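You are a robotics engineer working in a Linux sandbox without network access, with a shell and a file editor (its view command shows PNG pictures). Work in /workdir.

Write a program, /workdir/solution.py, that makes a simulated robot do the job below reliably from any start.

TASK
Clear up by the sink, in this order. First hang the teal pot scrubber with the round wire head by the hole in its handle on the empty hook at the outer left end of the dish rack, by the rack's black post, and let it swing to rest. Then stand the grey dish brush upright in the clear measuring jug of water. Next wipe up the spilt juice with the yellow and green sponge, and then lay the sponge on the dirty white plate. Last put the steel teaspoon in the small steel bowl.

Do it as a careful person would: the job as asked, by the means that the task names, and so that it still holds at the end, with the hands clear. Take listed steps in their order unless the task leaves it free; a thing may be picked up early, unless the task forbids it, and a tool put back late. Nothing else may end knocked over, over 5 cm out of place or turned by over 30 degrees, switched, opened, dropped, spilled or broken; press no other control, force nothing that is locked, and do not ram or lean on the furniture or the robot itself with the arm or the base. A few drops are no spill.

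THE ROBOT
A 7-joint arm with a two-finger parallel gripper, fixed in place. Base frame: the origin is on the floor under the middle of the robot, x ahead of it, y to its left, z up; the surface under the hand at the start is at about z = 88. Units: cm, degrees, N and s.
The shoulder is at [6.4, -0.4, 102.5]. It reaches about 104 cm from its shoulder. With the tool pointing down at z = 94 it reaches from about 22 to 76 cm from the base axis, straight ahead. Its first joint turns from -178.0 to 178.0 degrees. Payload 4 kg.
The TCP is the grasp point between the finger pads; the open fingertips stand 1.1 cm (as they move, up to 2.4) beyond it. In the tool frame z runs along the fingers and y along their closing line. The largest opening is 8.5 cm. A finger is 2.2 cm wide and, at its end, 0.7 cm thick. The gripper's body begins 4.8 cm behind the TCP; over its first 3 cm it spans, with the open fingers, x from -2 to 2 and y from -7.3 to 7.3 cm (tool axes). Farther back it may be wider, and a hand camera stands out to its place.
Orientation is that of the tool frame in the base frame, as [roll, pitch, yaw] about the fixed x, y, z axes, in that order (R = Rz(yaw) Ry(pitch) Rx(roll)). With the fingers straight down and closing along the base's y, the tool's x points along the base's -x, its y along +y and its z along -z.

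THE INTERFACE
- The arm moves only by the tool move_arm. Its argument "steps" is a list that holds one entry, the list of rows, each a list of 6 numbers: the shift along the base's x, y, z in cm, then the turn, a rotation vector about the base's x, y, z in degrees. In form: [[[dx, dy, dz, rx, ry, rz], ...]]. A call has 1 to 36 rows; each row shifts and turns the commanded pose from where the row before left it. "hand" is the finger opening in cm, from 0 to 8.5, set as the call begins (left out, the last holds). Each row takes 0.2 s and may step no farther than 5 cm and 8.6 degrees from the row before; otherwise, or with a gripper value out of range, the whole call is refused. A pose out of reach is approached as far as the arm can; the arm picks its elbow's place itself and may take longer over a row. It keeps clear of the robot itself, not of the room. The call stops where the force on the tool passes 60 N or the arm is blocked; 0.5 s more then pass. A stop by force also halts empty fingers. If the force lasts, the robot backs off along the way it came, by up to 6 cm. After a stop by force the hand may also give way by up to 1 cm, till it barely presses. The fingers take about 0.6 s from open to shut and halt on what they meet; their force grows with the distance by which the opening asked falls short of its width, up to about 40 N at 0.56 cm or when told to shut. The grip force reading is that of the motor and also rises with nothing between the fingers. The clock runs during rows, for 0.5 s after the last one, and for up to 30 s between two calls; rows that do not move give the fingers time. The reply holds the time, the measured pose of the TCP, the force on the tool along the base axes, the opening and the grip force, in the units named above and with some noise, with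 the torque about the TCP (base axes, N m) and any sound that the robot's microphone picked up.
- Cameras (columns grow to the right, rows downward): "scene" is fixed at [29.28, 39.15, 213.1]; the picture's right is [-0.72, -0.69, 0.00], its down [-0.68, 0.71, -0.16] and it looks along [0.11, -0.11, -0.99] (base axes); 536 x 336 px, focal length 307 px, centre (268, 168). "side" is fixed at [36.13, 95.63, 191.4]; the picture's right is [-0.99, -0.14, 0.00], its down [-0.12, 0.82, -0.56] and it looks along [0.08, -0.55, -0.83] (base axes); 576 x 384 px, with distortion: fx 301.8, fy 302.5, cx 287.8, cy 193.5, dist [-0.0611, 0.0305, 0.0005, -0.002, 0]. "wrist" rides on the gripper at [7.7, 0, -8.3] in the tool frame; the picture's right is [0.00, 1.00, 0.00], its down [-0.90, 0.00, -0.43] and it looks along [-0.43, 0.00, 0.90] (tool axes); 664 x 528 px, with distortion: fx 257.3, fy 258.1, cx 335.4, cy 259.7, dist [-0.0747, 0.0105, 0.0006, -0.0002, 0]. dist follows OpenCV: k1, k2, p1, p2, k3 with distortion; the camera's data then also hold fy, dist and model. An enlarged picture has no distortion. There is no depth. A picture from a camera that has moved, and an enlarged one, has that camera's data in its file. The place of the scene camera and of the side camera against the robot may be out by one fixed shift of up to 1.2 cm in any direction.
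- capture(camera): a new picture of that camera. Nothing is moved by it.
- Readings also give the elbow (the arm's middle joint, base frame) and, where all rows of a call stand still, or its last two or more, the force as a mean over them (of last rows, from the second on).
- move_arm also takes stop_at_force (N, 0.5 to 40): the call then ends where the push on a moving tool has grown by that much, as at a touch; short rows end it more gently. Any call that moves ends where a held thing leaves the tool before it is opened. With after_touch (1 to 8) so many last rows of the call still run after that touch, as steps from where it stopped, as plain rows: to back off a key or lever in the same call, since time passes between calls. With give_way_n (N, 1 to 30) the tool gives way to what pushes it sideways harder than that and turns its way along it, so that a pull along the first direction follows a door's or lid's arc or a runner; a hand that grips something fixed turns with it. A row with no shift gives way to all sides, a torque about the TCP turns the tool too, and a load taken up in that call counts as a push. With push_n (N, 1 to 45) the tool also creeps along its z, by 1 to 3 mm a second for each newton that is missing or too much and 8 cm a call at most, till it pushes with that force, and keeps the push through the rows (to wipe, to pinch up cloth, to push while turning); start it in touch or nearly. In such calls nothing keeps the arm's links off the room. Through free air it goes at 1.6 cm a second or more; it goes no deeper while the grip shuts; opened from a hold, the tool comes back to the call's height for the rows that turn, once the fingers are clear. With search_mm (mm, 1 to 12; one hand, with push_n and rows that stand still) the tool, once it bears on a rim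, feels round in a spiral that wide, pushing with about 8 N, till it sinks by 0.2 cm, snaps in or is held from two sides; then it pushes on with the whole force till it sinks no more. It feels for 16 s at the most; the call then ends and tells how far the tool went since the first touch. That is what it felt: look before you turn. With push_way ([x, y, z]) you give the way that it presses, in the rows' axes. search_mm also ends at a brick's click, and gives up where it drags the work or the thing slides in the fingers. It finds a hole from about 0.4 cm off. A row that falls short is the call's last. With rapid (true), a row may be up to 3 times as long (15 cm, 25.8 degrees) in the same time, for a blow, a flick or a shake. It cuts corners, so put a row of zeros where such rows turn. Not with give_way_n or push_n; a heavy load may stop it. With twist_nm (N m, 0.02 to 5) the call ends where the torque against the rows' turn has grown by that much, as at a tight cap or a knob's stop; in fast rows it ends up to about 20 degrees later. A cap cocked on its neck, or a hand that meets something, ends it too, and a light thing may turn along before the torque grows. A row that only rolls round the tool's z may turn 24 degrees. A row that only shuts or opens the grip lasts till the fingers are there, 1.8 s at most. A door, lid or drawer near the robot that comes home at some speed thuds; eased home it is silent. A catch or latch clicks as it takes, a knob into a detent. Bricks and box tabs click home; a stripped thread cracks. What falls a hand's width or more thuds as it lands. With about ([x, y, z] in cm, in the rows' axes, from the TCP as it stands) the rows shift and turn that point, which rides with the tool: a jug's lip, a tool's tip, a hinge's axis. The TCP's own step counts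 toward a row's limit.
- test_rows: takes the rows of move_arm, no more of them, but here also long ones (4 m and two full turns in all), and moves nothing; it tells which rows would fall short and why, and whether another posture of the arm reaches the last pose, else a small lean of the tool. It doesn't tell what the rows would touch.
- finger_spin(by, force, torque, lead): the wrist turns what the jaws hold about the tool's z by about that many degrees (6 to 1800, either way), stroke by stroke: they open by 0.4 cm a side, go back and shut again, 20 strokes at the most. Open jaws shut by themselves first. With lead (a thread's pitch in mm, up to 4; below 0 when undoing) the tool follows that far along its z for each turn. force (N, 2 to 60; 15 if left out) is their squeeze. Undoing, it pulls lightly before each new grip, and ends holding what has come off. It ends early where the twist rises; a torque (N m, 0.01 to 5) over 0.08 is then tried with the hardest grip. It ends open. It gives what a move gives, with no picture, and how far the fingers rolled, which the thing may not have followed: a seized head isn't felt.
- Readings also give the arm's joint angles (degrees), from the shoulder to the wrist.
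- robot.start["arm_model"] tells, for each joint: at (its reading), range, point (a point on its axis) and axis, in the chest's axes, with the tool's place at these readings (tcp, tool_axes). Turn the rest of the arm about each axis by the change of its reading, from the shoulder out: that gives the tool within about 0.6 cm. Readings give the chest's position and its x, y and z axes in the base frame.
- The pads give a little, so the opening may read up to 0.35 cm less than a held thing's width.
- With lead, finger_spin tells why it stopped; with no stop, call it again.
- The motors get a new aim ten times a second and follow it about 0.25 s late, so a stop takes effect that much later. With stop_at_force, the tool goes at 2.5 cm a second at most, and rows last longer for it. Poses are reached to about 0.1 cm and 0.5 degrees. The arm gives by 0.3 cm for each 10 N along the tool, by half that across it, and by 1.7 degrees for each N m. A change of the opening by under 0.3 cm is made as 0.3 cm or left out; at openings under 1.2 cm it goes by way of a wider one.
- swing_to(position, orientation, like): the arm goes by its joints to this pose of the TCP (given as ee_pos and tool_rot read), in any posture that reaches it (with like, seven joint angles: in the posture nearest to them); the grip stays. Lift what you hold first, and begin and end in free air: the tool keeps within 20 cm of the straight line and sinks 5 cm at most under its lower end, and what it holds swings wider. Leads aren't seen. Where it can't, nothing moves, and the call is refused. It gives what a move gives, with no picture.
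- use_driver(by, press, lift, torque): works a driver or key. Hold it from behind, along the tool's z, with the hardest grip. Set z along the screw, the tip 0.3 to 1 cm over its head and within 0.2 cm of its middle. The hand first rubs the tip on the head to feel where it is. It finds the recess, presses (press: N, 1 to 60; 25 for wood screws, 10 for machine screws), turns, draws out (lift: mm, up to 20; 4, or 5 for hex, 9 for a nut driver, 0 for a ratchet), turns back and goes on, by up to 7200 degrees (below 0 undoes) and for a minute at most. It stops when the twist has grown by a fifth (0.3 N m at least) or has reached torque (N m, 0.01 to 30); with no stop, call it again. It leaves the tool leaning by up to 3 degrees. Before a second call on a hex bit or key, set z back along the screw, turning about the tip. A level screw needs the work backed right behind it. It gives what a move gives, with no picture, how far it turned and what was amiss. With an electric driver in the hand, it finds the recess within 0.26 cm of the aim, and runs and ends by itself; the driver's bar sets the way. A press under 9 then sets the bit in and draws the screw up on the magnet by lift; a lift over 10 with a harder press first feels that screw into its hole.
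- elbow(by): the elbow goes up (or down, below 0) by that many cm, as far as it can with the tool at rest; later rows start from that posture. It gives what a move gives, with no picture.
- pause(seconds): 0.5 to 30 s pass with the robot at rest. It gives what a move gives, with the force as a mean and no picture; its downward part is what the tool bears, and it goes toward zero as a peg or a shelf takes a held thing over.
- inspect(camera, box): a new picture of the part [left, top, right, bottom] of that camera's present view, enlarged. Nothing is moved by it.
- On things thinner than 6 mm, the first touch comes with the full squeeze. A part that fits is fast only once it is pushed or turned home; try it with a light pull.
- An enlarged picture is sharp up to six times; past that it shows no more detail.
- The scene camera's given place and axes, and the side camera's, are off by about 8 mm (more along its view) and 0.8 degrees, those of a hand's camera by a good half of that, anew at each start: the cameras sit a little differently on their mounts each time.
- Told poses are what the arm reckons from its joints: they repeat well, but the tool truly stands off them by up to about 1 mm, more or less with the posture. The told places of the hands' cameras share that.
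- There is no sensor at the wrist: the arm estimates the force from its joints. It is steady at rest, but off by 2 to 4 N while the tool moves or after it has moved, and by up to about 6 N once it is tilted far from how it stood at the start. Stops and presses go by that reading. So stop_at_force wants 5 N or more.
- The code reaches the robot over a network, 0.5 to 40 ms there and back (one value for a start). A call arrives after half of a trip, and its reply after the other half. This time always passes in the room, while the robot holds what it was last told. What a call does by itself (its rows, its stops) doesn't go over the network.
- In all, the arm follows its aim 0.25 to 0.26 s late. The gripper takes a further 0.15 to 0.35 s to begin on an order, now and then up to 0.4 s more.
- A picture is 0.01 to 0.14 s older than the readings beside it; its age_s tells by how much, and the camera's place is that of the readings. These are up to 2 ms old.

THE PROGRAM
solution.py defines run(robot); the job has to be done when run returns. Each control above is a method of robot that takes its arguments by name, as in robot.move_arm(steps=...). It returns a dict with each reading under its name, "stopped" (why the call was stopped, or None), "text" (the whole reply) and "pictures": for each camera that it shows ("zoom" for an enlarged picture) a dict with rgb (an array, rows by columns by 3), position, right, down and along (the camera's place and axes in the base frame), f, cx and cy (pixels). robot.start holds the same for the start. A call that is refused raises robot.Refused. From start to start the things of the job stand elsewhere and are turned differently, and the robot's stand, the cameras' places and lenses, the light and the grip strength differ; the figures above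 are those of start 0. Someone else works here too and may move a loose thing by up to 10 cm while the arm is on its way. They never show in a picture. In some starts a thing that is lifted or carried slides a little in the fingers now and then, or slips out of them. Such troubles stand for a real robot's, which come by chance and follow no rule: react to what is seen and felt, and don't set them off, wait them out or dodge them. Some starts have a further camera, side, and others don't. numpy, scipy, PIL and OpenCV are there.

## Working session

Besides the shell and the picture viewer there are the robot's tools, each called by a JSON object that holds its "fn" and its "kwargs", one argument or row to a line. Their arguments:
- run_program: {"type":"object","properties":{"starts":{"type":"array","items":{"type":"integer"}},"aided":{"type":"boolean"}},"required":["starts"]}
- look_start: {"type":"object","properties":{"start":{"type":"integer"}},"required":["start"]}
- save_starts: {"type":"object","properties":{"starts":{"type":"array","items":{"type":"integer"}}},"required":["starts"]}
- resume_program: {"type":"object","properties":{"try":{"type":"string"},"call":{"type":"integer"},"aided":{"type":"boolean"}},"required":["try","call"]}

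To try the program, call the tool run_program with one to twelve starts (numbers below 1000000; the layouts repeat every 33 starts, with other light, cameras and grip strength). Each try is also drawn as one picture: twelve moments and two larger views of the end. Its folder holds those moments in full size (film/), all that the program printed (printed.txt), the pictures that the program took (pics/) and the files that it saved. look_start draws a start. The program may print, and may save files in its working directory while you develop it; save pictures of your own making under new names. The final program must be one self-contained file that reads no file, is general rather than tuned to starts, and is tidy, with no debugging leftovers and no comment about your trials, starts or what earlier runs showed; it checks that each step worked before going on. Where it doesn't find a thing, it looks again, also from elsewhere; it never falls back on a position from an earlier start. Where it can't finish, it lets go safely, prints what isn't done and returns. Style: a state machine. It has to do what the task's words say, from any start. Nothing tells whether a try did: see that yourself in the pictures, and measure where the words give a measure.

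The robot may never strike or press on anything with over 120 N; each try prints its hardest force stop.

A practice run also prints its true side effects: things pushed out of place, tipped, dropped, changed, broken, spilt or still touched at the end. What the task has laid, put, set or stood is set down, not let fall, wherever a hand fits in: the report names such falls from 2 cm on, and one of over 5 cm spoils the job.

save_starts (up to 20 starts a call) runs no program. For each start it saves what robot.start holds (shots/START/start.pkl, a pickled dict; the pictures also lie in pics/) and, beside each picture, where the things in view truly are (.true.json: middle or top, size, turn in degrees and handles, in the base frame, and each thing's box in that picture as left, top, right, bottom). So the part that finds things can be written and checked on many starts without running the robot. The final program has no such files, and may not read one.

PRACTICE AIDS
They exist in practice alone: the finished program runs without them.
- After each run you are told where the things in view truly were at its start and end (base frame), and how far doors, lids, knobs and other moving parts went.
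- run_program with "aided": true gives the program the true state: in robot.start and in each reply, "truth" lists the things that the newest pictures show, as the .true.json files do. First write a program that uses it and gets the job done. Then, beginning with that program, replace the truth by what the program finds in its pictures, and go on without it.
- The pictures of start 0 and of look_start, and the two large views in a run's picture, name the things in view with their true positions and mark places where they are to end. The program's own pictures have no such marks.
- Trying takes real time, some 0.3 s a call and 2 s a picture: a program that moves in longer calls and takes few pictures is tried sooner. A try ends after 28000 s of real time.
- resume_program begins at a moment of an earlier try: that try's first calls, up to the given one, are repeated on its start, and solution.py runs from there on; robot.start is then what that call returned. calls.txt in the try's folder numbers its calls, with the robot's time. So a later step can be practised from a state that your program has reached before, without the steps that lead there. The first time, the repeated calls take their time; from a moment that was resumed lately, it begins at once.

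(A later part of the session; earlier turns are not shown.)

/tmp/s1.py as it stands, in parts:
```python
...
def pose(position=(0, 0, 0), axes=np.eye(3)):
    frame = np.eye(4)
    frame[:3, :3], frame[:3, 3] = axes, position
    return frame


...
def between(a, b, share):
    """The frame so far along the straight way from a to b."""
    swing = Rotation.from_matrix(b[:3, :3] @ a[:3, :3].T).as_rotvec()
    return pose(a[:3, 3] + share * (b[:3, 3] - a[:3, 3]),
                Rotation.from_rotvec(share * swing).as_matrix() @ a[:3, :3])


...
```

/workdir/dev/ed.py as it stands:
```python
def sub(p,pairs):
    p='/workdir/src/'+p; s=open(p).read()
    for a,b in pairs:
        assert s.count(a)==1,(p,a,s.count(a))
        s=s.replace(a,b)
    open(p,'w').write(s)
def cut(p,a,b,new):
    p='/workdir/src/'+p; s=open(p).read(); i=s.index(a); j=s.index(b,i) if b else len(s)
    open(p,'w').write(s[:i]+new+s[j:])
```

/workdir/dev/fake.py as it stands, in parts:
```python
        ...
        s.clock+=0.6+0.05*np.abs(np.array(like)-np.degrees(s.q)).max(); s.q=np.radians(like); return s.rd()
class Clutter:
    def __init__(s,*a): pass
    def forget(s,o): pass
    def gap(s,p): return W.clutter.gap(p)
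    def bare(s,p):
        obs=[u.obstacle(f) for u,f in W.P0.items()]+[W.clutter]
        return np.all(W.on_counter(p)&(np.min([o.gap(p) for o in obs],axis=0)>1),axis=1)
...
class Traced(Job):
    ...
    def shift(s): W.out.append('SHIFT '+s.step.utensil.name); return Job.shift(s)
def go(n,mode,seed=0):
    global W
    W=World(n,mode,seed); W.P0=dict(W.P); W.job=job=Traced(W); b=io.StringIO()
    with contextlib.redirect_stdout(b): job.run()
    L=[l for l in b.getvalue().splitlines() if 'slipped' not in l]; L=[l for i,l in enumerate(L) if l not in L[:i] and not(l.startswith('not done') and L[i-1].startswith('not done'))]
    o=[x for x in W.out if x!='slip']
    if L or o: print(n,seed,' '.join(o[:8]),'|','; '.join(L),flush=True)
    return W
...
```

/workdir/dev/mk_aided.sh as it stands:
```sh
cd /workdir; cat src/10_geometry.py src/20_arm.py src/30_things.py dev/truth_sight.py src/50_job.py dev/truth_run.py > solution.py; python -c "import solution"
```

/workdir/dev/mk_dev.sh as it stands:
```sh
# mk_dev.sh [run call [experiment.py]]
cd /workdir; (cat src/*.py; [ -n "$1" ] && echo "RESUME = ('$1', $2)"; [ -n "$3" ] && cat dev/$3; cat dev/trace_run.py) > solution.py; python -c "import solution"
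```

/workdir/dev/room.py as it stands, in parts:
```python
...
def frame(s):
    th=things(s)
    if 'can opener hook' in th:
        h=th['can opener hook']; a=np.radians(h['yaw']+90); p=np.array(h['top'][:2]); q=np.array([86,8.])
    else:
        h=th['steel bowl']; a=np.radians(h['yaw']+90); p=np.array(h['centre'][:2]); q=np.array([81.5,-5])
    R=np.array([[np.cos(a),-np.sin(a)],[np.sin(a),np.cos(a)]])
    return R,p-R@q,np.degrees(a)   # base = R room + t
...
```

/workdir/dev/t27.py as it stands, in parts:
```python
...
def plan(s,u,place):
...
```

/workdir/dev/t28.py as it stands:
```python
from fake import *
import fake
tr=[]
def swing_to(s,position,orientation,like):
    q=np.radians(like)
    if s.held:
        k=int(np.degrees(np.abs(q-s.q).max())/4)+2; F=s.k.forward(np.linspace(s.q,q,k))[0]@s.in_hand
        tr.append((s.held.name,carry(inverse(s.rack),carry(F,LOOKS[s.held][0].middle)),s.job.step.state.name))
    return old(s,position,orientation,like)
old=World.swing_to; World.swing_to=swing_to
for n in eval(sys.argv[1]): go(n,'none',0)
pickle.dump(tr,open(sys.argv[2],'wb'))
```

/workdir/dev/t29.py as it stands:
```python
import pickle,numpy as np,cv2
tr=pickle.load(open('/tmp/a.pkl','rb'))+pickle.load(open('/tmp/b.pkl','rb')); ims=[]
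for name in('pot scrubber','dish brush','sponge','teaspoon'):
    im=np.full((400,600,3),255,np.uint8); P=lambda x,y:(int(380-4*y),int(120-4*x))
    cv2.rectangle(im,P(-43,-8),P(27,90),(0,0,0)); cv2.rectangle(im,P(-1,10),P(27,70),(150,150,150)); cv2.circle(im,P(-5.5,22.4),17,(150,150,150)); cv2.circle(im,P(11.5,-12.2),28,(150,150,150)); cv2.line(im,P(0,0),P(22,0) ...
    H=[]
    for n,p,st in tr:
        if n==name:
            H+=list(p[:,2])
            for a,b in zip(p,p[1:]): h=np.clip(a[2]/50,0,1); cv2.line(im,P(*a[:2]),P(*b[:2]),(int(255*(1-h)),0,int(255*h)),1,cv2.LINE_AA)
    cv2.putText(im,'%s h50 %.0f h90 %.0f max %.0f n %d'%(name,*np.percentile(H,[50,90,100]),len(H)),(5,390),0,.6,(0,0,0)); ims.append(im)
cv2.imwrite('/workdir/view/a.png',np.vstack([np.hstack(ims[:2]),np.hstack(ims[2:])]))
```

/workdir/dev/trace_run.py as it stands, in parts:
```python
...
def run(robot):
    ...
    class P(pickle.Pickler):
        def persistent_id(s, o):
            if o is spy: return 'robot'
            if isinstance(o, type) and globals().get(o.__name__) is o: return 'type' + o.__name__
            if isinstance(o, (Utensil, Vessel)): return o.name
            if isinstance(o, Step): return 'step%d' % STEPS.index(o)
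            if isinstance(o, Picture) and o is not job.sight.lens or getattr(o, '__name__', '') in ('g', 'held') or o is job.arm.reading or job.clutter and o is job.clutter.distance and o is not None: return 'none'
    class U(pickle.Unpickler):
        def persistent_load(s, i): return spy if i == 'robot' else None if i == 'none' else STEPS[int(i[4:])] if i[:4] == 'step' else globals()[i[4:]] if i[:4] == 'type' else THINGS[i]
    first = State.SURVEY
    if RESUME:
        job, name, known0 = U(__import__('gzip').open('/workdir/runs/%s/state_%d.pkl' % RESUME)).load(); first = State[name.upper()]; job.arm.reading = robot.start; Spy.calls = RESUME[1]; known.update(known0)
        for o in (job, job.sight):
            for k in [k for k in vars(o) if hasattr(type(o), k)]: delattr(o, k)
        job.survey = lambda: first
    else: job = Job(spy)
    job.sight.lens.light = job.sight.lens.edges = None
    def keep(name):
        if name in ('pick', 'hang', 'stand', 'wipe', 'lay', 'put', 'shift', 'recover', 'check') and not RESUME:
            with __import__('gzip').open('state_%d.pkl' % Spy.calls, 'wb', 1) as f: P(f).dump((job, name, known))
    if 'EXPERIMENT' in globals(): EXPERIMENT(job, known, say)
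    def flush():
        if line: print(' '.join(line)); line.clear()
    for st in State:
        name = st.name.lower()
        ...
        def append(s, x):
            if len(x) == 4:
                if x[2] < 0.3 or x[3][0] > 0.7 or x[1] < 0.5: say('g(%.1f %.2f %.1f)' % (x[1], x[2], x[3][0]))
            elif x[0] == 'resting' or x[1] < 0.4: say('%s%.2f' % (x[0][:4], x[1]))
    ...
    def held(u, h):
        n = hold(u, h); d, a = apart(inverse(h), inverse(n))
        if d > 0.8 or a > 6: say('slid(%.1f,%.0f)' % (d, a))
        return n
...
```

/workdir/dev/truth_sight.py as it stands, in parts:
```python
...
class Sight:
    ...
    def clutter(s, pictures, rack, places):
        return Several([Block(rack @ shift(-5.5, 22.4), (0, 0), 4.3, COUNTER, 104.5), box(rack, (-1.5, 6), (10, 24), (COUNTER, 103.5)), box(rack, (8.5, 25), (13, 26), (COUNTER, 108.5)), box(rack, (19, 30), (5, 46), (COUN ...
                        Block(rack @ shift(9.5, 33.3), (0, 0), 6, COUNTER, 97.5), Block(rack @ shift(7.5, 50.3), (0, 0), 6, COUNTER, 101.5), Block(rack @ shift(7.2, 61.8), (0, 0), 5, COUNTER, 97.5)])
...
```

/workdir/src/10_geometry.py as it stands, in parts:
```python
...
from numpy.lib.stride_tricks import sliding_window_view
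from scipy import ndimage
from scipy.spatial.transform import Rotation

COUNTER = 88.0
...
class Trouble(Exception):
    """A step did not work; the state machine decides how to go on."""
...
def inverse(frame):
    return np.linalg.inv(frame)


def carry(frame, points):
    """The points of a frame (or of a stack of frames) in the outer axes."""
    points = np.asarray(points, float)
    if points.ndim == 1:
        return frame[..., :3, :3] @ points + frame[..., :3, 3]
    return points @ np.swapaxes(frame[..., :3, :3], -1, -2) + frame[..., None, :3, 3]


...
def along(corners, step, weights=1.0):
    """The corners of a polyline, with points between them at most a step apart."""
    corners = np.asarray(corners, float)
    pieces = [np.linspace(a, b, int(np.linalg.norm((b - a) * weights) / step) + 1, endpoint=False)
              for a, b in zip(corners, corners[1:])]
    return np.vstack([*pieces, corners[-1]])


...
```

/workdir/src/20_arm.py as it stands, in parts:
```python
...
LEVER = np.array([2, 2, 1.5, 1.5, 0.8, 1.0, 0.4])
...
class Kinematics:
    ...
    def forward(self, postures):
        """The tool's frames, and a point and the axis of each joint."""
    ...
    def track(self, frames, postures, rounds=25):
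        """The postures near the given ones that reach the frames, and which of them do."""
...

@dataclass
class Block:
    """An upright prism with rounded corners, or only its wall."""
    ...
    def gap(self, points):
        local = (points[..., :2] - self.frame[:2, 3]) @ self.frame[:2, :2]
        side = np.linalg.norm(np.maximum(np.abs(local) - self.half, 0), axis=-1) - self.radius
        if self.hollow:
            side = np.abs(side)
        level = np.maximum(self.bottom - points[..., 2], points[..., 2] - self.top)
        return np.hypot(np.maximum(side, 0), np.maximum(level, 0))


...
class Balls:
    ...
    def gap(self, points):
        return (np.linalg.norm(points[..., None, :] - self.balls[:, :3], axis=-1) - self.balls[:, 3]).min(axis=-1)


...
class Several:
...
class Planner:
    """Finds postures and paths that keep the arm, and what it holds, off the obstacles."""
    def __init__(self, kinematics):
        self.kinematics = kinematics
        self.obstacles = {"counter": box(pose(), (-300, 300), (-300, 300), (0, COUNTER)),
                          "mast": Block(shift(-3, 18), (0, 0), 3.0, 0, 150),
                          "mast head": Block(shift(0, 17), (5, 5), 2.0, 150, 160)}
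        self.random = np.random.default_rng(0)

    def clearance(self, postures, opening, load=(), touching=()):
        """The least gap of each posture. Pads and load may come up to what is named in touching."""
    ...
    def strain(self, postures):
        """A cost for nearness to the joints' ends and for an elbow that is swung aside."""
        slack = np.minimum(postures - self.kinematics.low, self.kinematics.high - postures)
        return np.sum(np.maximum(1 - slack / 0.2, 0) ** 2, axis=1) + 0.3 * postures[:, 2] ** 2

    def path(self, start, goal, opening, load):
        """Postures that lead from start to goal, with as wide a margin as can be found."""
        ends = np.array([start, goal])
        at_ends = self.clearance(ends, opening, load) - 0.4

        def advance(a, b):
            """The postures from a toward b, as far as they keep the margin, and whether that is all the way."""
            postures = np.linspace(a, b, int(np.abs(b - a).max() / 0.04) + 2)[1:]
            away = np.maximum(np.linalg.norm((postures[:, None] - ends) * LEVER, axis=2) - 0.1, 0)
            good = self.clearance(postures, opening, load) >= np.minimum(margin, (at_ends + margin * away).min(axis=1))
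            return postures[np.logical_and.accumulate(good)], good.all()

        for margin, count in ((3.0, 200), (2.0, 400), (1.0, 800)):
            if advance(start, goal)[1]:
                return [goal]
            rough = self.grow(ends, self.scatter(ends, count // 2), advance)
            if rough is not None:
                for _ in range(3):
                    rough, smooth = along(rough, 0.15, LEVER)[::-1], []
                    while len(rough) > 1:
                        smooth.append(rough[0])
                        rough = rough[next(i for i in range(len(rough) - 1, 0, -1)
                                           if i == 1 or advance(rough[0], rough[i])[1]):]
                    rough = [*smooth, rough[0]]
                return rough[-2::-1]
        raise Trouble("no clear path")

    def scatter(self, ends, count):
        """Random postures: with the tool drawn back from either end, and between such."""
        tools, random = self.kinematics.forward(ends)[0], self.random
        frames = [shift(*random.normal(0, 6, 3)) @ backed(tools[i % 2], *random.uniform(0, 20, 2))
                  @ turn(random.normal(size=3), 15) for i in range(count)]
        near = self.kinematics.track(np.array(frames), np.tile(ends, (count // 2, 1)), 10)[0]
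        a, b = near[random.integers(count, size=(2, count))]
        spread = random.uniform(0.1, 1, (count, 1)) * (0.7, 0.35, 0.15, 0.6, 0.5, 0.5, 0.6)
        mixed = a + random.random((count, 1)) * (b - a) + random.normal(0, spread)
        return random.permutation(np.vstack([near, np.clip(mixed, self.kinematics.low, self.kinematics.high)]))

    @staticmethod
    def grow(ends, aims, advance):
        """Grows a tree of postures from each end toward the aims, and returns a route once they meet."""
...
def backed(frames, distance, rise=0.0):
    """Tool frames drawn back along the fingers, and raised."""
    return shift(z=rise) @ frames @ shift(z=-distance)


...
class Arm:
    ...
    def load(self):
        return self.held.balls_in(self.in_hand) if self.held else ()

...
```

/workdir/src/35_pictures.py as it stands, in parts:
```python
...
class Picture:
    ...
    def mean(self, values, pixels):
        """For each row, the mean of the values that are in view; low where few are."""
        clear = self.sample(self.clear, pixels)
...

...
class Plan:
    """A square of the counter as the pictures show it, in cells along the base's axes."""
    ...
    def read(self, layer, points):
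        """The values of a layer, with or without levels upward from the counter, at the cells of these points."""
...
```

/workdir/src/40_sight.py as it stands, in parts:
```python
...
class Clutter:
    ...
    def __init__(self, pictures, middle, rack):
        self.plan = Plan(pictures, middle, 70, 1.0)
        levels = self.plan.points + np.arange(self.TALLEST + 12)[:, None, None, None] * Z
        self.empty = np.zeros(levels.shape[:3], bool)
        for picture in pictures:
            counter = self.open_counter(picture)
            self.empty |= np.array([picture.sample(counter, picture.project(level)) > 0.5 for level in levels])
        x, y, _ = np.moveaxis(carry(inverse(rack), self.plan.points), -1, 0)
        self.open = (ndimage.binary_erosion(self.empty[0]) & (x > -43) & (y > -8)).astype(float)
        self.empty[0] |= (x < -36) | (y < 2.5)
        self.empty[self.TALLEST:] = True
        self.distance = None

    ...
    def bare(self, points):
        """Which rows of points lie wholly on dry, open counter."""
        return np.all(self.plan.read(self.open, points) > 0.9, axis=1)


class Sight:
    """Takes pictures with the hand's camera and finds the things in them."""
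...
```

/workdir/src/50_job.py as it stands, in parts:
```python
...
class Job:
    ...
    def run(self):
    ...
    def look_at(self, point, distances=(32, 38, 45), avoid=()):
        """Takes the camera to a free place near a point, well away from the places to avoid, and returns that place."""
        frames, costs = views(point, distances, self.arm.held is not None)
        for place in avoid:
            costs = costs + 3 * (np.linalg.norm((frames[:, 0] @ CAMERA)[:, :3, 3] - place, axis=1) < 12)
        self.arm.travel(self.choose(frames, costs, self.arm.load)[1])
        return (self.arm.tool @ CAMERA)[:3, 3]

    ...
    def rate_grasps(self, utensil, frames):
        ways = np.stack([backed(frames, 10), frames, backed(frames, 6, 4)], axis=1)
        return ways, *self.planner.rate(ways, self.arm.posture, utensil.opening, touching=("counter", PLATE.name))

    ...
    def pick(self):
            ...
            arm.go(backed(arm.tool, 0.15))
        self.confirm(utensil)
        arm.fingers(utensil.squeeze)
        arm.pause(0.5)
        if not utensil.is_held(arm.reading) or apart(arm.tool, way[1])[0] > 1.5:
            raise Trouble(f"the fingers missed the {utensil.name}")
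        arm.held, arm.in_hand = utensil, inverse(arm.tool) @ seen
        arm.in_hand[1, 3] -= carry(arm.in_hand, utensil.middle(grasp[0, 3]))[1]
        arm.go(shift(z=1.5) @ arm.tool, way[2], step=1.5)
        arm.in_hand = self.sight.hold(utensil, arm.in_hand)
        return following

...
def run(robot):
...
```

View /workdir/view/a.png

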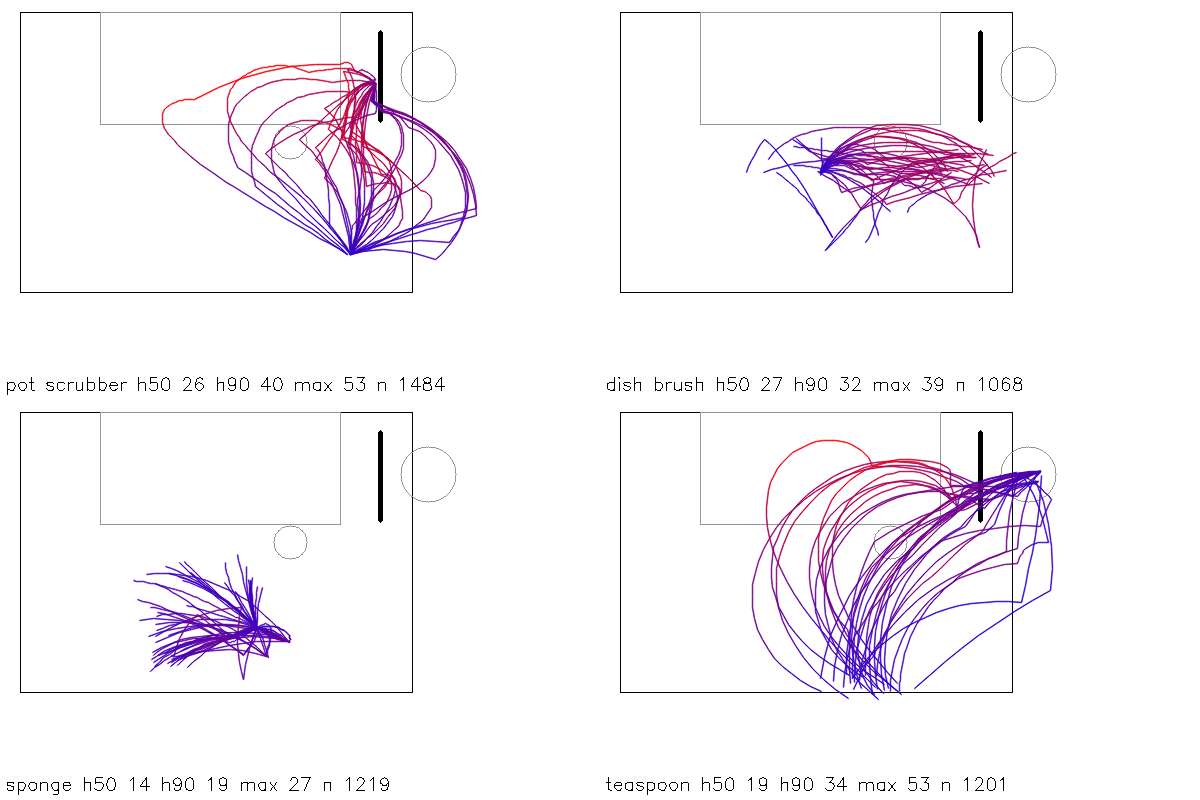

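```bash
cd /workdir/dev; python - <<'E'
from ed import *
sub('10_geometry.py',[("from scipy import ndimage\n","from scipy import ndimage, optimize\n")])
cut('20_arm.py','    def path(self, start, goal, opening, load):','    def scatter(self','''    def path(self, start, goal, opening, load):
        """Postures that lead from start to goal with as wide a margin as can be found, and with a load carried low."""
        ends = np.array([start, goal])
        at_ends = self.clearance(ends, opening, load) - 0.4

        def slack(postures):
            """By how much postures keep the margin, which narrows toward a cramped end."""
            away = np.maximum(np.linalg.norm((postures[:, None] - ends) * LEVER, axis=2) - 0.1, 0)
            return self.clearance(postures, opening, load) - np.minimum(margin, (at_ends + margin * away).min(axis=1))

        def advance(a, b):
            """The postures from a toward b, as far as they keep the margin, and whether that is all the way."""
            postures = np.linspace(a, b, int(np.abs(b - a).max() / 0.04) + 2)[1:]
            good = slack(postures) >= 0
            return postures[np.logical_and.accumulate(good)], good.all()

        def toll(postures):
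            risk = self.risk(carry(self.kinematics.forward(postures)[0], load[:, :3])).mean(axis=1)
            return (0.25 + risk) ** 2 + 3 * np.maximum(0.4 - slack(postures), 0) ** 2 + 0.3 * self.strain(postures)

        for margin, count in ((3.0, 200), (2.0, 400), (1.0, 800)):
            route = ends if advance(start, goal)[1] else self.grow(ends, self.scatter(ends, count // 2), advance)
            if route is not None:
                route = self.shorten(route, advance)
                if len(load):
                    eased = self.ease(route, toll)
                    if slack(along(eased, 0.04)).min() > -0.1 * margin:
                        return eased[1:]
                return route[1:]
        raise Trouble("no clear path")

    @staticmethod
    def shorten(route, advance):
        """Cuts the corners of a route, to and fro."""
        for _ in range(4):
            rest, route = along(route, 0.15, LEVER)[::-1], []
            while len(rest) > 1:
                route.append(rest[0])
                rest = rest[next(i for i in range(len(rest) - 1, 0, -1) if i == 1 or advance(rest[0], rest[i])[1]):]
            route.append(rest[0])
        return route

    def ease(self, route, toll):
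        """Bends a route so that the toll of its postures, weighed by its steps, comes to the least."""
        corners = along(route, 0.9)
        if len(corners) < 3:
            return corners
        mix = along(np.eye(len(corners)), 0.2)

        def total(inner):
            corners[1:-1] = inner.reshape(-1, 7)
            postures = mix @ corners
            tolls = toll((postures[:, None] + 0.01 * np.eye(8, 7)).reshape(-1, 7)).reshape(-1, 8)
            here, steps = tolls[:, 7:], np.diff(postures, axis=0, prepend=postures[:1], append=postures[-1:])
            weights = np.convolve(np.sum(steps ** 2, axis=1), (1, 1), "valid")[:, None]
            slopes = weights * (tolls[:, :7] - here) / 0.01
            slopes -= 2 * np.diff(steps * np.convolve(here[:, 0], (1, 1))[:, None], axis=0)
            return np.sum(weights * here), (mix.T @ slopes)[1:-1].ravel()

        limits = list(zip(self.kinematics.low, self.kinematics.high)) * (len(corners) - 2)
        found = optimize.minimize(total, corners[1:-1].flatten(), jac=True, bounds=limits, options={"maxfun": 120})
        corners[1:-1] = found.x.reshape(-1, 7)
        return corners

''')
sub('20_arm.py',[("        self.random = np.random.default_rng(0)\n","        self.random = np.random.default_rng(0)\n        self.risk = None\n")])
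sub('40_sight.py',[("""        self.open = (ndimage.binary_erosion(self.empty[0]) & (x > -43) & (y > -8)).astype(float)
""","""        self.top = (x > -43) & (y > -8)
        self.open = (ndimage.binary_erosion(self.empty[0]) & self.top).astype(float)
"""),("""        return np.all(self.plan.read(self.open, points) > 0.9, axis=1)
""","""        return np.all(self.plan.read(self.open, points) > 0.9, axis=1)

    def risk(self, obstacles):
        """A function that tells how bad a fall from each point would be: least from low over the open counter."""
        free = self.top & (Several(obstacles).gap(self.plan.points + 2.5 * Z) > 0)
        room = ndimage.gaussian_filter(ndimage.distance_transform_edt(free) - ndimage.distance_transform_edt(~free), 1.5)

        def badness(points):
            inside, height = self.plan.read(room, points), np.maximum(points[..., 2] - COUNTER, 0)
            return 0.5 + 0.5 * np.tanh((2 + height / 6 - inside) / 5) + np.maximum(-inside, 0) / 25 + height / 80
        return badness
""")])
sub('50_job.py',[("""        arm.go(shift(z=1.5) @ arm.tool, way[2], step=1.5)
""","""        lift = 2.5 + np.linalg.norm(arm.load[:, :3], axis=1).max() / 3
        arm.go(shift(z=1.5) @ arm.tool, shift(z=lift) @ arm.tool, step=1.5)
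        self.planner.risk = self.clutter.risk(tuple(self.planner.obstacles.values()))
"""),("ways = np.stack([backed(frames, 10), frames, backed(frames, 6, 4)], axis=1)","ways = np.stack([backed(frames, 10), frames, backed(frames, 0, 6)], axis=1)")])
s=open('/workdir/dev/fake.py').read()
s=s.replace("""class Clutter:
    def __init__(s,*a): pass""","""class Clutter(Clutter):
    def __init__(s,p,middle,rack): s.plan=Plan([],middle,70,1.); x,y,_=np.moveaxis(carry(inverse(rack),s.plan.points),-1,0); s.top=(x>-43)&(y>-8)""")
open('/workdir/dev/fake.py','w').write(s)
s=open('/workdir/dev/t28.py').read()
s=s.replace("for n in eval","""path0=Planner.path
def path(s,a,b,o,load):
    t=time.process_time(); r=path0(s,a,b,o,load)
    if len(load):
        P=along([a,*r],.02); F=s.kinematics.forward(P)[0]; k=s.risk(carry(F,load[:,:3])).mean(axis=1)[1:]; dt=np.abs(np.diff(P,axis=0)).max(axis=1)
        print('PATH',fake.W.held.name.split()[-1],len(r),round(dt.sum(),2),round((k*dt).sum(),2),round(time.process_time()-t,2),int(np.allclose(r[0],last[0][1]) if last else 0),file=sys.stderr)
    return r
Planner.path=path; last=[]; ease0=Planner.ease
def ease(s,r,t):
    if os.environ.get('OFF'): return np.array(r)
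    last[:]=[ease0(s,r,t)]; return last[0]
Planner.ease=ease
for n in eval""")
open('/workdir/dev/t28.py','w').write(s)
E
cat > p.sh <<'E'
export OMP_NUM_THREADS=1 OPENBLAS_NUM_THREADS=1; python t28.py "range(0,33,$1)" /tmp/a.pkl > /tmp/a.txt 2>&1 & python t28.py "range(1,33,$1)" /tmp/b.pkl >/tmp/b.txt 2>&1; wait; python t29.py
cat /tmp/a.txt /tmp/b.txt | grep -v PATH | tail; cat /tmp/a.txt /tmp/b.txt | awk '/^PATH/{n[$2]++; c[$2]+=$3; l[$2]+=$4; r[$2]+=$5; t[$2]+=$6; e[$2]+=$7} END{for(k in n) printf "%s n %d corners %.1f len %.2f risk %.2f cpu %.1f eased %.2f\n",k,n[k],c[k]/n[k],l[k]/n[k],r[k]/n[k],t[k]/n[k],e[k]/n[k]}'
E
OFF=1 sh p.sh 4; sh p.sh 4
```

```text
4 0 SHIFT dish brush | 
1 0 SHIFT dish brush | 
21 0 SHIFT dish brush | 
4 0 SHIFT dish brush | 
1 0 SHIFT dish brush | 
21 0 SHIFT dish brush |   File "<stdin>", line 73
    ""","""        return np.all(self.plan.read(self.open, points) > 0.9, axis=1)
        ^^^^^^^^^^^^^^^^^^^^^^^^^^^^^^^^^^^^^^^^^^^^^^^^^^^^^^^^^^^^^^^^^^^^^^^^^
SyntaxError: invalid syntax. Perhaps you forgot a comma?
```

View /workdir/view/a.png

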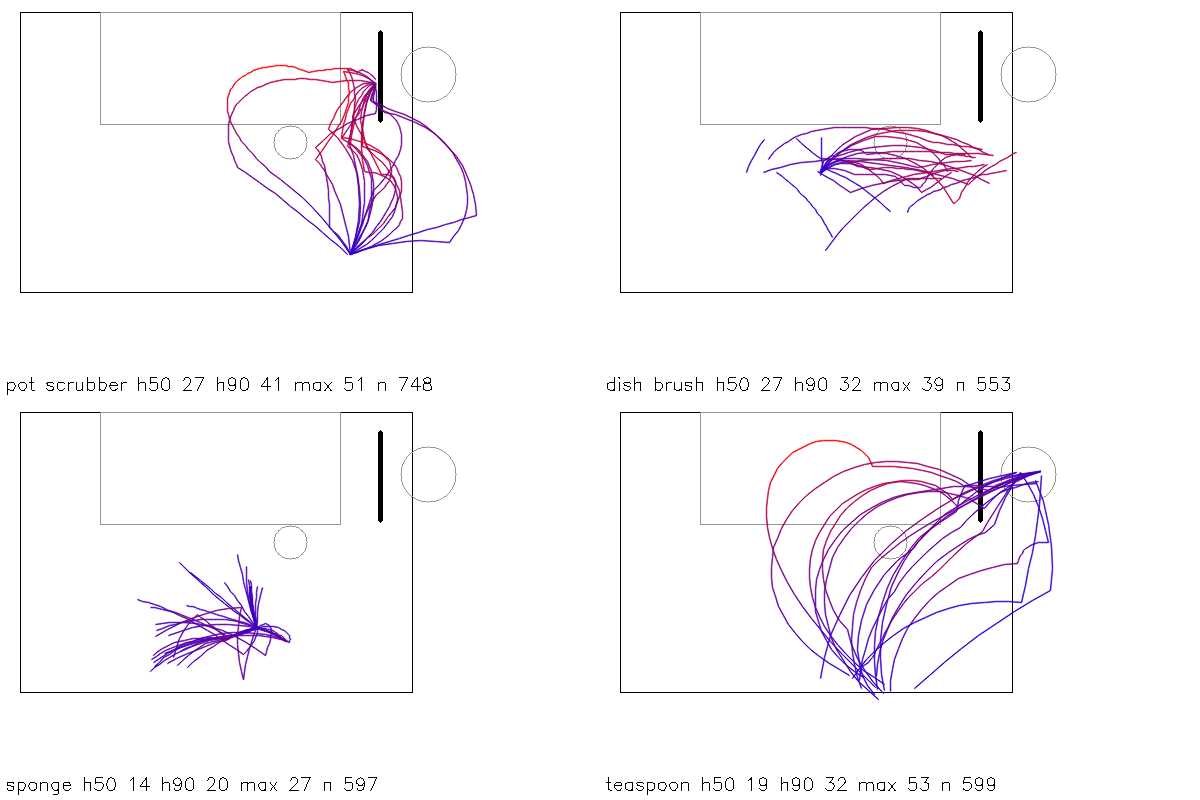

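```bash
cd /workdir/dev; cat > /tmp/new1.txt <<'E'
    def path(self, start, goal, opening, load):
        """Postures that lead from start to goal with as wide a margin as can be found, and with a load carried low."""
        ends = np.array([start, goal])
        at_ends = self.clearance(ends, opening, load) - 0.4

        def slack(postures):
            """By how much postures keep the margin, which narrows toward a cramped end."""
            away = np.maximum(np.linalg.norm((postures[:, None] - ends) * LEVER, axis=2) - 0.1, 0)
            return self.clearance(postures, opening, load) - np.minimum(margin, (at_ends + margin * away).min(axis=1))

        def advance(a, b):
            """The postures from a toward b, as far as they keep the margin, and whether that is all the way."""
            postures = np.linspace(a, b, int(np.abs(b - a).max() / 0.04) + 2)[1:]
            good = slack(postures) >= 0
            return postures[np.logical_and.accumulate(good)], good.all()

        def toll(postures):
            risk = self.risk(carry(self.kinematics.forward(postures)[0], load[:, :3])).mean(axis=1)
            return (0.25 + risk) ** 2 + 3 * np.maximum(0.4 - slack(postures), 0) ** 2 + 0.3 * self.strain(postures)

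        for margin, count in ((3.0, 200), (2.0, 400), (1.0, 800)):
            route = ends if advance(start, goal)[1] else self.grow(ends, self.scatter(ends, count // 2), advance)
            if route is not None:
                route = self.shorten(route, advance)
                if len(load):
                    eased = self.ease(route, toll)
                    if slack(along(eased, 0.04)).min() > -0.1 * margin:
                        return eased[1:]
                return route[1:]
        raise Trouble("no clear path")

    @staticmethod
    def shorten(route, advance):
        """Cuts the corners of a route, to and fro."""
        for _ in range(4):
            rest, route = along(route, 0.15, LEVER)[::-1], []
            while len(rest) > 1:
                route.append(rest[0])
                rest = rest[next(i for i in range(len(rest) - 1, 0, -1) if i == 1 or advance(rest[0], rest[i])[1]):]
            route.append(rest[0])
        return route

    def ease(self, route, toll):
        """Bends a route so that the toll of its postures, weighed by its steps, comes to the least."""
        corners = along(route, 0.9)
        if len(corners) < 3:
            return corners
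        mix = along(np.eye(len(corners)), 0.2)

        def total(inner):
            corners[1:-1] = inner.reshape(-1, 7)
            postures = mix @ corners
            tolls = toll((postures[:, None] + 0.01 * np.eye(8, 7)).reshape(-1, 7)).reshape(-1, 8)
            here, steps = tolls[:, 7:], np.diff(postures, axis=0, prepend=postures[:1], append=postures[-1:])
            weights = np.convolve(np.sum(steps ** 2, axis=1), (1, 1), "valid")[:, None]
            slopes = weights * (tolls[:, :7] - here) / 0.01
            slopes -= 2 * np.diff(steps * np.convolve(here[:, 0], (1, 1))[:, None], axis=0)
            return np.sum(weights * here), (mix.T @ slopes)[1:-1].ravel()

        limits = list(zip(self.kinematics.low, self.kinematics.high)) * (len(corners) - 2)
        found = optimize.minimize(total, corners[1:-1].flatten(), jac=True, bounds=limits, options={"maxfun": 120})
        corners[1:-1] = found.x.reshape(-1, 7)
        return corners

E
cat > /tmp/new2.txt <<'E'
        return np.all(self.plan.read(self.open, points) > 0.9, axis=1)

    def risk(self, obstacles):
        """A function that tells how bad a fall from each point would be: least from low over the open counter."""
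        free = self.top & (Several(obstacles).gap(self.plan.points + 2.5 * Z) > 0)
        room = ndimage.gaussian_filter(ndimage.distance_transform_edt(free) - ndimage.distance_transform_edt(~free), 1.5)

        def badness(points):
            inside, height = self.plan.read(room, points), np.maximum(points[..., 2] - COUNTER, 0)
            return 0.5 + 0.5 * np.tanh((2 + height / 6 - inside) / 5) + np.maximum(-inside, 0) / 25 + height / 80
        return badness
E
python - <<'E'
from ed import *
sub('10_geometry.py',[("from scipy import ndimage\n","from scipy import ndimage, optimize\n")])
cut('20_arm.py','    def path(self, start, goal, opening, load):','    def scatter(self',open('/tmp/new1.txt').read())
sub('20_arm.py',[("        self.random = np.random.default_rng(0)\n","        self.random = np.random.default_rng(0)\n        self.risk = None\n")])
sub('40_sight.py',[("""        self.open = (ndimage.binary_erosion(self.empty[0]) & (x > -43) & (y > -8)).astype(float)
""","""        self.top = (x > -43) & (y > -8)
        self.open = (ndimage.binary_erosion(self.empty[0]) & self.top).astype(float)
"""),("""        return np.all(self.plan.read(self.open, points) > 0.9, axis=1)
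""",open('/tmp/new2.txt').read())])
sub('50_job.py',[("""        arm.go(shift(z=1.5) @ arm.tool, way[2], step=1.5)
""","""        self.planner.risk = self.clutter.risk(tuple(self.planner.obstacles.values()))
        lift = 2.5 + np.linalg.norm(arm.load[:, :3], axis=1).max() / 3
        arm.go(shift(z=1.5) @ arm.tool, shift(z=lift) @ arm.tool, step=1.5)
"""),("ways = np.stack([backed(frames, 10), frames, backed(frames, 6, 4)], axis=1)","ways = np.stack([backed(frames, 10), frames, backed(frames, 0, 6)], axis=1)")])
s=open('/workdir/dev/fake.py').read()
s=s.replace("""class Clutter:
    def __init__(s,*a): pass""","""class Clutter(Clutter):
    def __init__(s,p,middle,rack): s.plan=Plan([],middle,70,1.); x,y,_=np.moveaxis(carry(inverse(rack),s.plan.points),-1,0); s.top=(x>-43)&(y>-8)""")
open('/workdir/dev/fake.py','w').write(s)
s=open('/workdir/dev/t28.py').read()
s=s.replace("for n in eval","""path0=Planner.path
def path(s,a,b,o,load):
    t=time.process_time(); r=path0(s,a,b,o,load)
    if len(load):
        P=along([a,*r],.02); F=s.kinematics.forward(P)[0]; k=s.risk(carry(F,load[:,:3])).mean(axis=1)[1:]; dt=np.abs(np.diff(P,axis=0)).max(axis=1)
        print('PATH',fake.W.held.name.split()[-1],len(r),round(dt.sum(),2),round((k*dt).sum(),2),round(time.process_time()-t,2),int(np.allclose(r[0],last[0][1]) if last else 0),file=sys.stderr)
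    return r
Planner.path=path; last=[]; ease0=Planner.ease
def ease(s,r,t):
    if os.environ.get('OFF'): return np.array(r)
    last[:]=[ease0(s,r,t)]; return last[0]
Planner.ease=ease
for n in eval""")
open('/workdir/dev/t28.py','w').write(s)
E
OFF=1 sh p.sh 4; sh p.sh 4
```

```text
4 0 SHIFT dish brush | put: no clear path
1 0 SHIFT dish brush | 
21 0 SHIFT dish brush | 
scrubber n 17 corners 3.4 len 2.44 risk 2.36 cpu 1.0 eased 0.00
sponge n 51 corners 1.1 len 0.69 risk 0.16 cpu 0.0 eased 0.00
teaspoon n 19 corners 3.4 len 2.05 risk 2.17 cpu 1.8 eased 0.00
brush n 20 corners 2.2 len 1.63 risk 1.68 cpu 0.6 eased 0.00
4 0 SHIFT dish brush | put: no clear path
1 0 SHIFT dish brush | 
21 0 SHIFT dish brush | 
scrubber n 17 corners 5.0 len 2.31 risk 1.74 cpu 4.3 eased 0.88
sponge n 51 corners 1.6 len 0.66 risk 0.10 cpu 0.5 eased 1.00
teaspoon n 19 corners 4.8 len 1.82 risk 1.18 cpu 5.4 eased 0.89
brush n 20 corners 3.8 len 1.65 risk 0.81 cpu 2.9 eased 1.00
```

View /workdir/view/a.png

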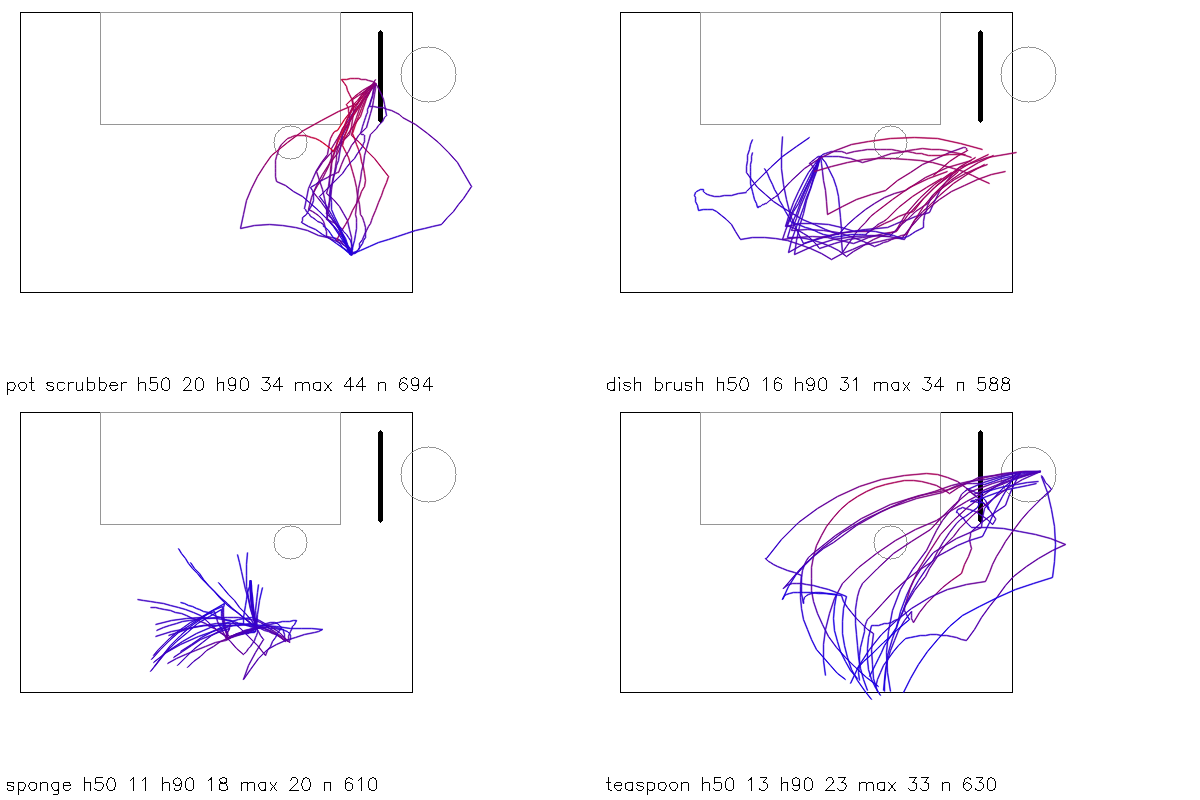

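```bash
cd /workdir/dev; cat > /tmp/new1.txt <<'E'
        def routes():
            if len(load):
                yield self.ease(self.by_hub(ends, toll), toll)
            route = ends if advance(start, goal)[1] else self.grow(ends, self.scatter(ends, count // 2), advance)
            if route is not None:
                route = self.shorten(route, advance)
                if len(load):
                    yield self.ease(route, toll)
                yield route

        for margin, count in ((3.0, 200), (2.0, 400), (1.0, 800)):
            for found in routes():
                if slack(along(found, 0.04)).min() > -0.15 * margin:
                    return found[1:]
        raise Trouble("no clear path")

    def by_hub(self, ends, toll):
        """The cheapest of some routes with one corner, at which the tool is already turned as at the end."""
        first, last = self.kinematics.forward(ends)[0]
        places = between(first, last, 0.4)[:3, 3] + self.random.normal(0, 10, (80, 3))
        hubs = self.kinematics.track(np.array([pose(place, last[:3, :3]) for place in places]),
                                     np.tile(ends[1], (len(places), 1)), 10)[0]
        hubs = np.vstack([hubs, ends.mean(axis=0)])
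        legs = np.linspace(hubs[:, None], ends, 8, endpoint=False)
        tolls = np.sqrt(toll(legs.reshape(-1, 7))).reshape(legs.shape[:3]).mean(axis=0)
        best = np.argmin(np.sum(tolls * np.linalg.norm(hubs[:, None] - ends, axis=2), axis=1))
        return [ends[0], hubs[best], ends[1]]

E
python - <<'E'
from ed import *
cut('20_arm.py','        for margin, count in ((3.0, 200)','    @staticmethod\n    def shorten',open('/tmp/new1.txt').read())
E
sh p.sh 4
```

```text
4 0 SHIFT dish brush | 
1 0 SHIFT dish brush | 
21 0 SHIFT dish brush | 
scrubber n 17 corners 4.5 len 2.22 risk 1.32 cpu 3.5 eased 1.00
sponge n 51 corners 2.2 len 0.70 risk 0.10 cpu 0.8 eased 1.00
teaspoon n 17 corners 4.7 len 2.06 risk 1.27 cpu 6.9 eased 0.94
brush n 20 corners 4.5 len 2.01 risk 0.80 cpu 3.3 eased 1.00
```

View /workdir/view/a.png

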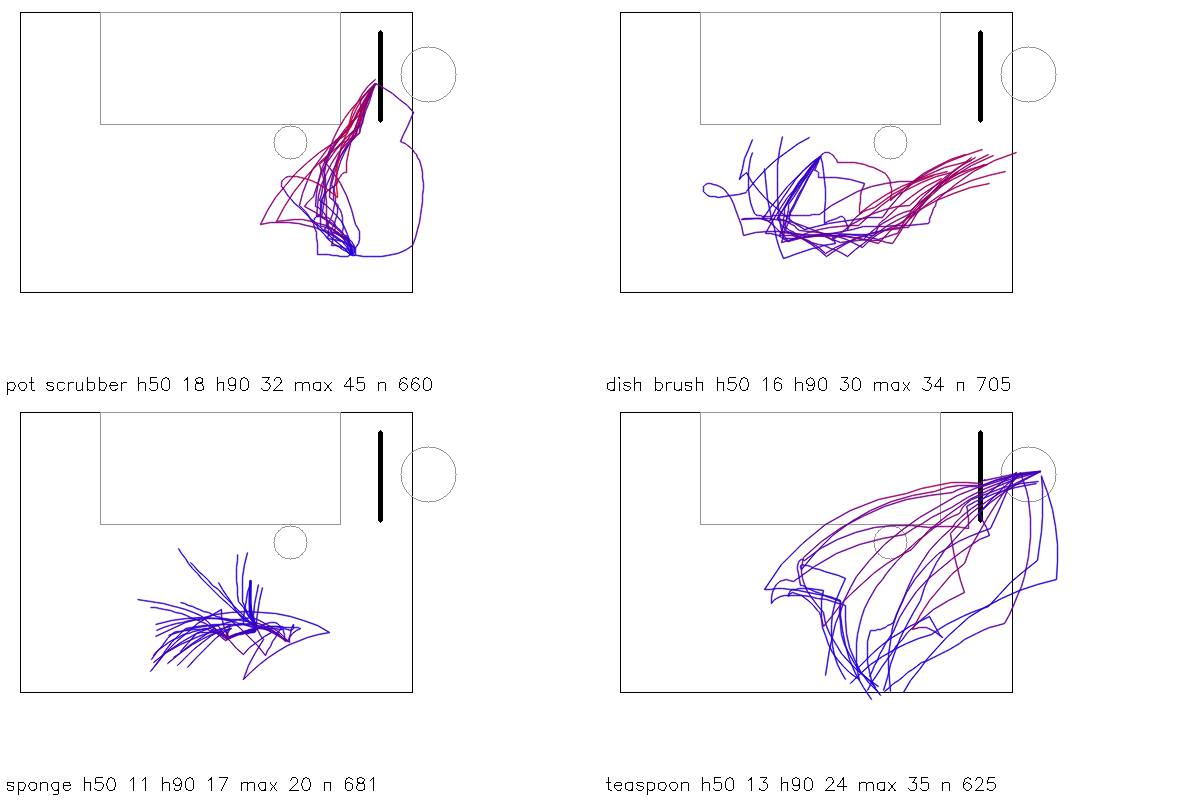

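```bash
cd /workdir/dev; python - <<'E'
from ed import *
sub('10_geometry.py',[("from scipy.spatial.transform","from scipy.spatial.distance import cdist\nfrom scipy.spatial.transform")])
sub('20_arm.py',[("        return (np.linalg.norm(points[..., None, :] - self.balls[:, :3], axis=-1) - self.balls[:, 3]).min(axis=-1)",
"        gaps = cdist(self.balls[:, :3], points.reshape(-1, 3)) - self.balls[:, 3:]\n        return gaps.min(axis=0).reshape(points.shape[:-1])"),
("""        local = (points[..., :2] - self.frame[:2, 3]) @ self.frame[:2, :2]
        side = np.linalg.norm(np.maximum(np.abs(local) - self.half, 0), axis=-1) - self.radius
""","""        (cos, sin), x, y = self.frame[:2, 0], points[..., 0] - self.frame[0, 3], points[..., 1] - self.frame[1, 3]
        side = beyond(np.abs(cos * x + sin * y) - self.half[0], np.abs(cos * y - sin * x) - self.half[1]) - self.radius
"""),("""        level = np.maximum(self.bottom - points[..., 2], points[..., 2] - self.top)
        return np.hypot(np.maximum(side, 0), np.maximum(level, 0))
""","""        return beyond(side, np.maximum(self.bottom - points[..., 2], points[..., 2] - self.top))
"""),("@dataclass\nclass Block:",'''def beyond(a, b):
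    """The distance from a corner's inside, given the distances beyond its two faces."""
    return np.sqrt(np.maximum(a, 0) ** 2 + np.maximum(b, 0) ** 2)


@dataclass
class Block:'''),('"maxfun": 120','"maxfun": 70')])
E
cat > /tmp/prof.py <<'E'
import sys; sys.path.insert(0,'/workdir/dev')
from fake import *
import cProfile,pstats
cProfile.run("go(3,'none')",'/tmp/prof'); pstats.Stats('/tmp/prof').sort_stats('tottime').print_stats(12)
E
OMP_NUM_THREADS=1 OPENBLAS_NUM_THREADS=1 python /tmp/prof.py | tail -18 | cut -c1-130; sh p.sh 4
```

```text
   Ordered by: internal time
   List reduced from 535 to 12 due to restriction <12>

   ncalls  tottime  percall  cumtime  percall filename:lineno(function)
     5733    1.808    0.000    4.173    0.001 all:156(forward)
    46432    0.836    0.000    0.836    0.000 all:209(beyond)
    23216    0.812    0.000    1.649    0.000 all:224(gap)
      759    0.607    0.001    4.166    0.005 all:171(track)
    69766    0.537    0.000    0.537    0.000 {method 'reduce' of 'numpy.ufunc' objects}
     4506    0.465    0.000    0.465    0.000 {built-in method scipy.spatial._distance_pybind.cdist_euclidean}
    41964    0.405    0.000    0.419    0.000 all:46(carry)
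     1094    0.380    0.000    4.152    0.004 all:265(clearance)


4 0 SHIFT dish brush | 
1 0 SHIFT dish brush | 
21 0 SHIFT dish brush | 
scrubber n 17 corners 4.5 len 2.21 risk 1.28 cpu 0.7 eased 1.00
sponge n 51 corners 2.2 len 0.69 risk 0.10 cpu 0.2 eased 1.00
teaspoon n 17 corners 4.6 len 2.03 risk 1.33 cpu 1.8 eased 0.82
brush n 20 corners 4.5 len 1.97 risk 0.78 cpu 0.6 eased 1.00
```

```bash
cd /workdir/dev; python - <<'E'
from ed import *
sub('50_job.py',[("""        for place in avoid:
""","""        costs = costs + (self.troubles > 1) * self.planner.random.random(len(costs))
        for place in avoid:
""")])
s=open('/workdir/dev/trace_run.py').read()
s=s.replace("in ('g', 'held')","in ('g', 'held', 'badness')")
s=s.replace("        job.survey = lambda: first\n","        job.survey = lambda: first\n        if job.arm.held: job.planner.risk = job.clutter.risk(tuple(job.planner.obstacles.values()))\n")
open('/workdir/dev/trace_run.py','w').write(s)
E
sh mk_dev.sh
```

```text
(no output)
```

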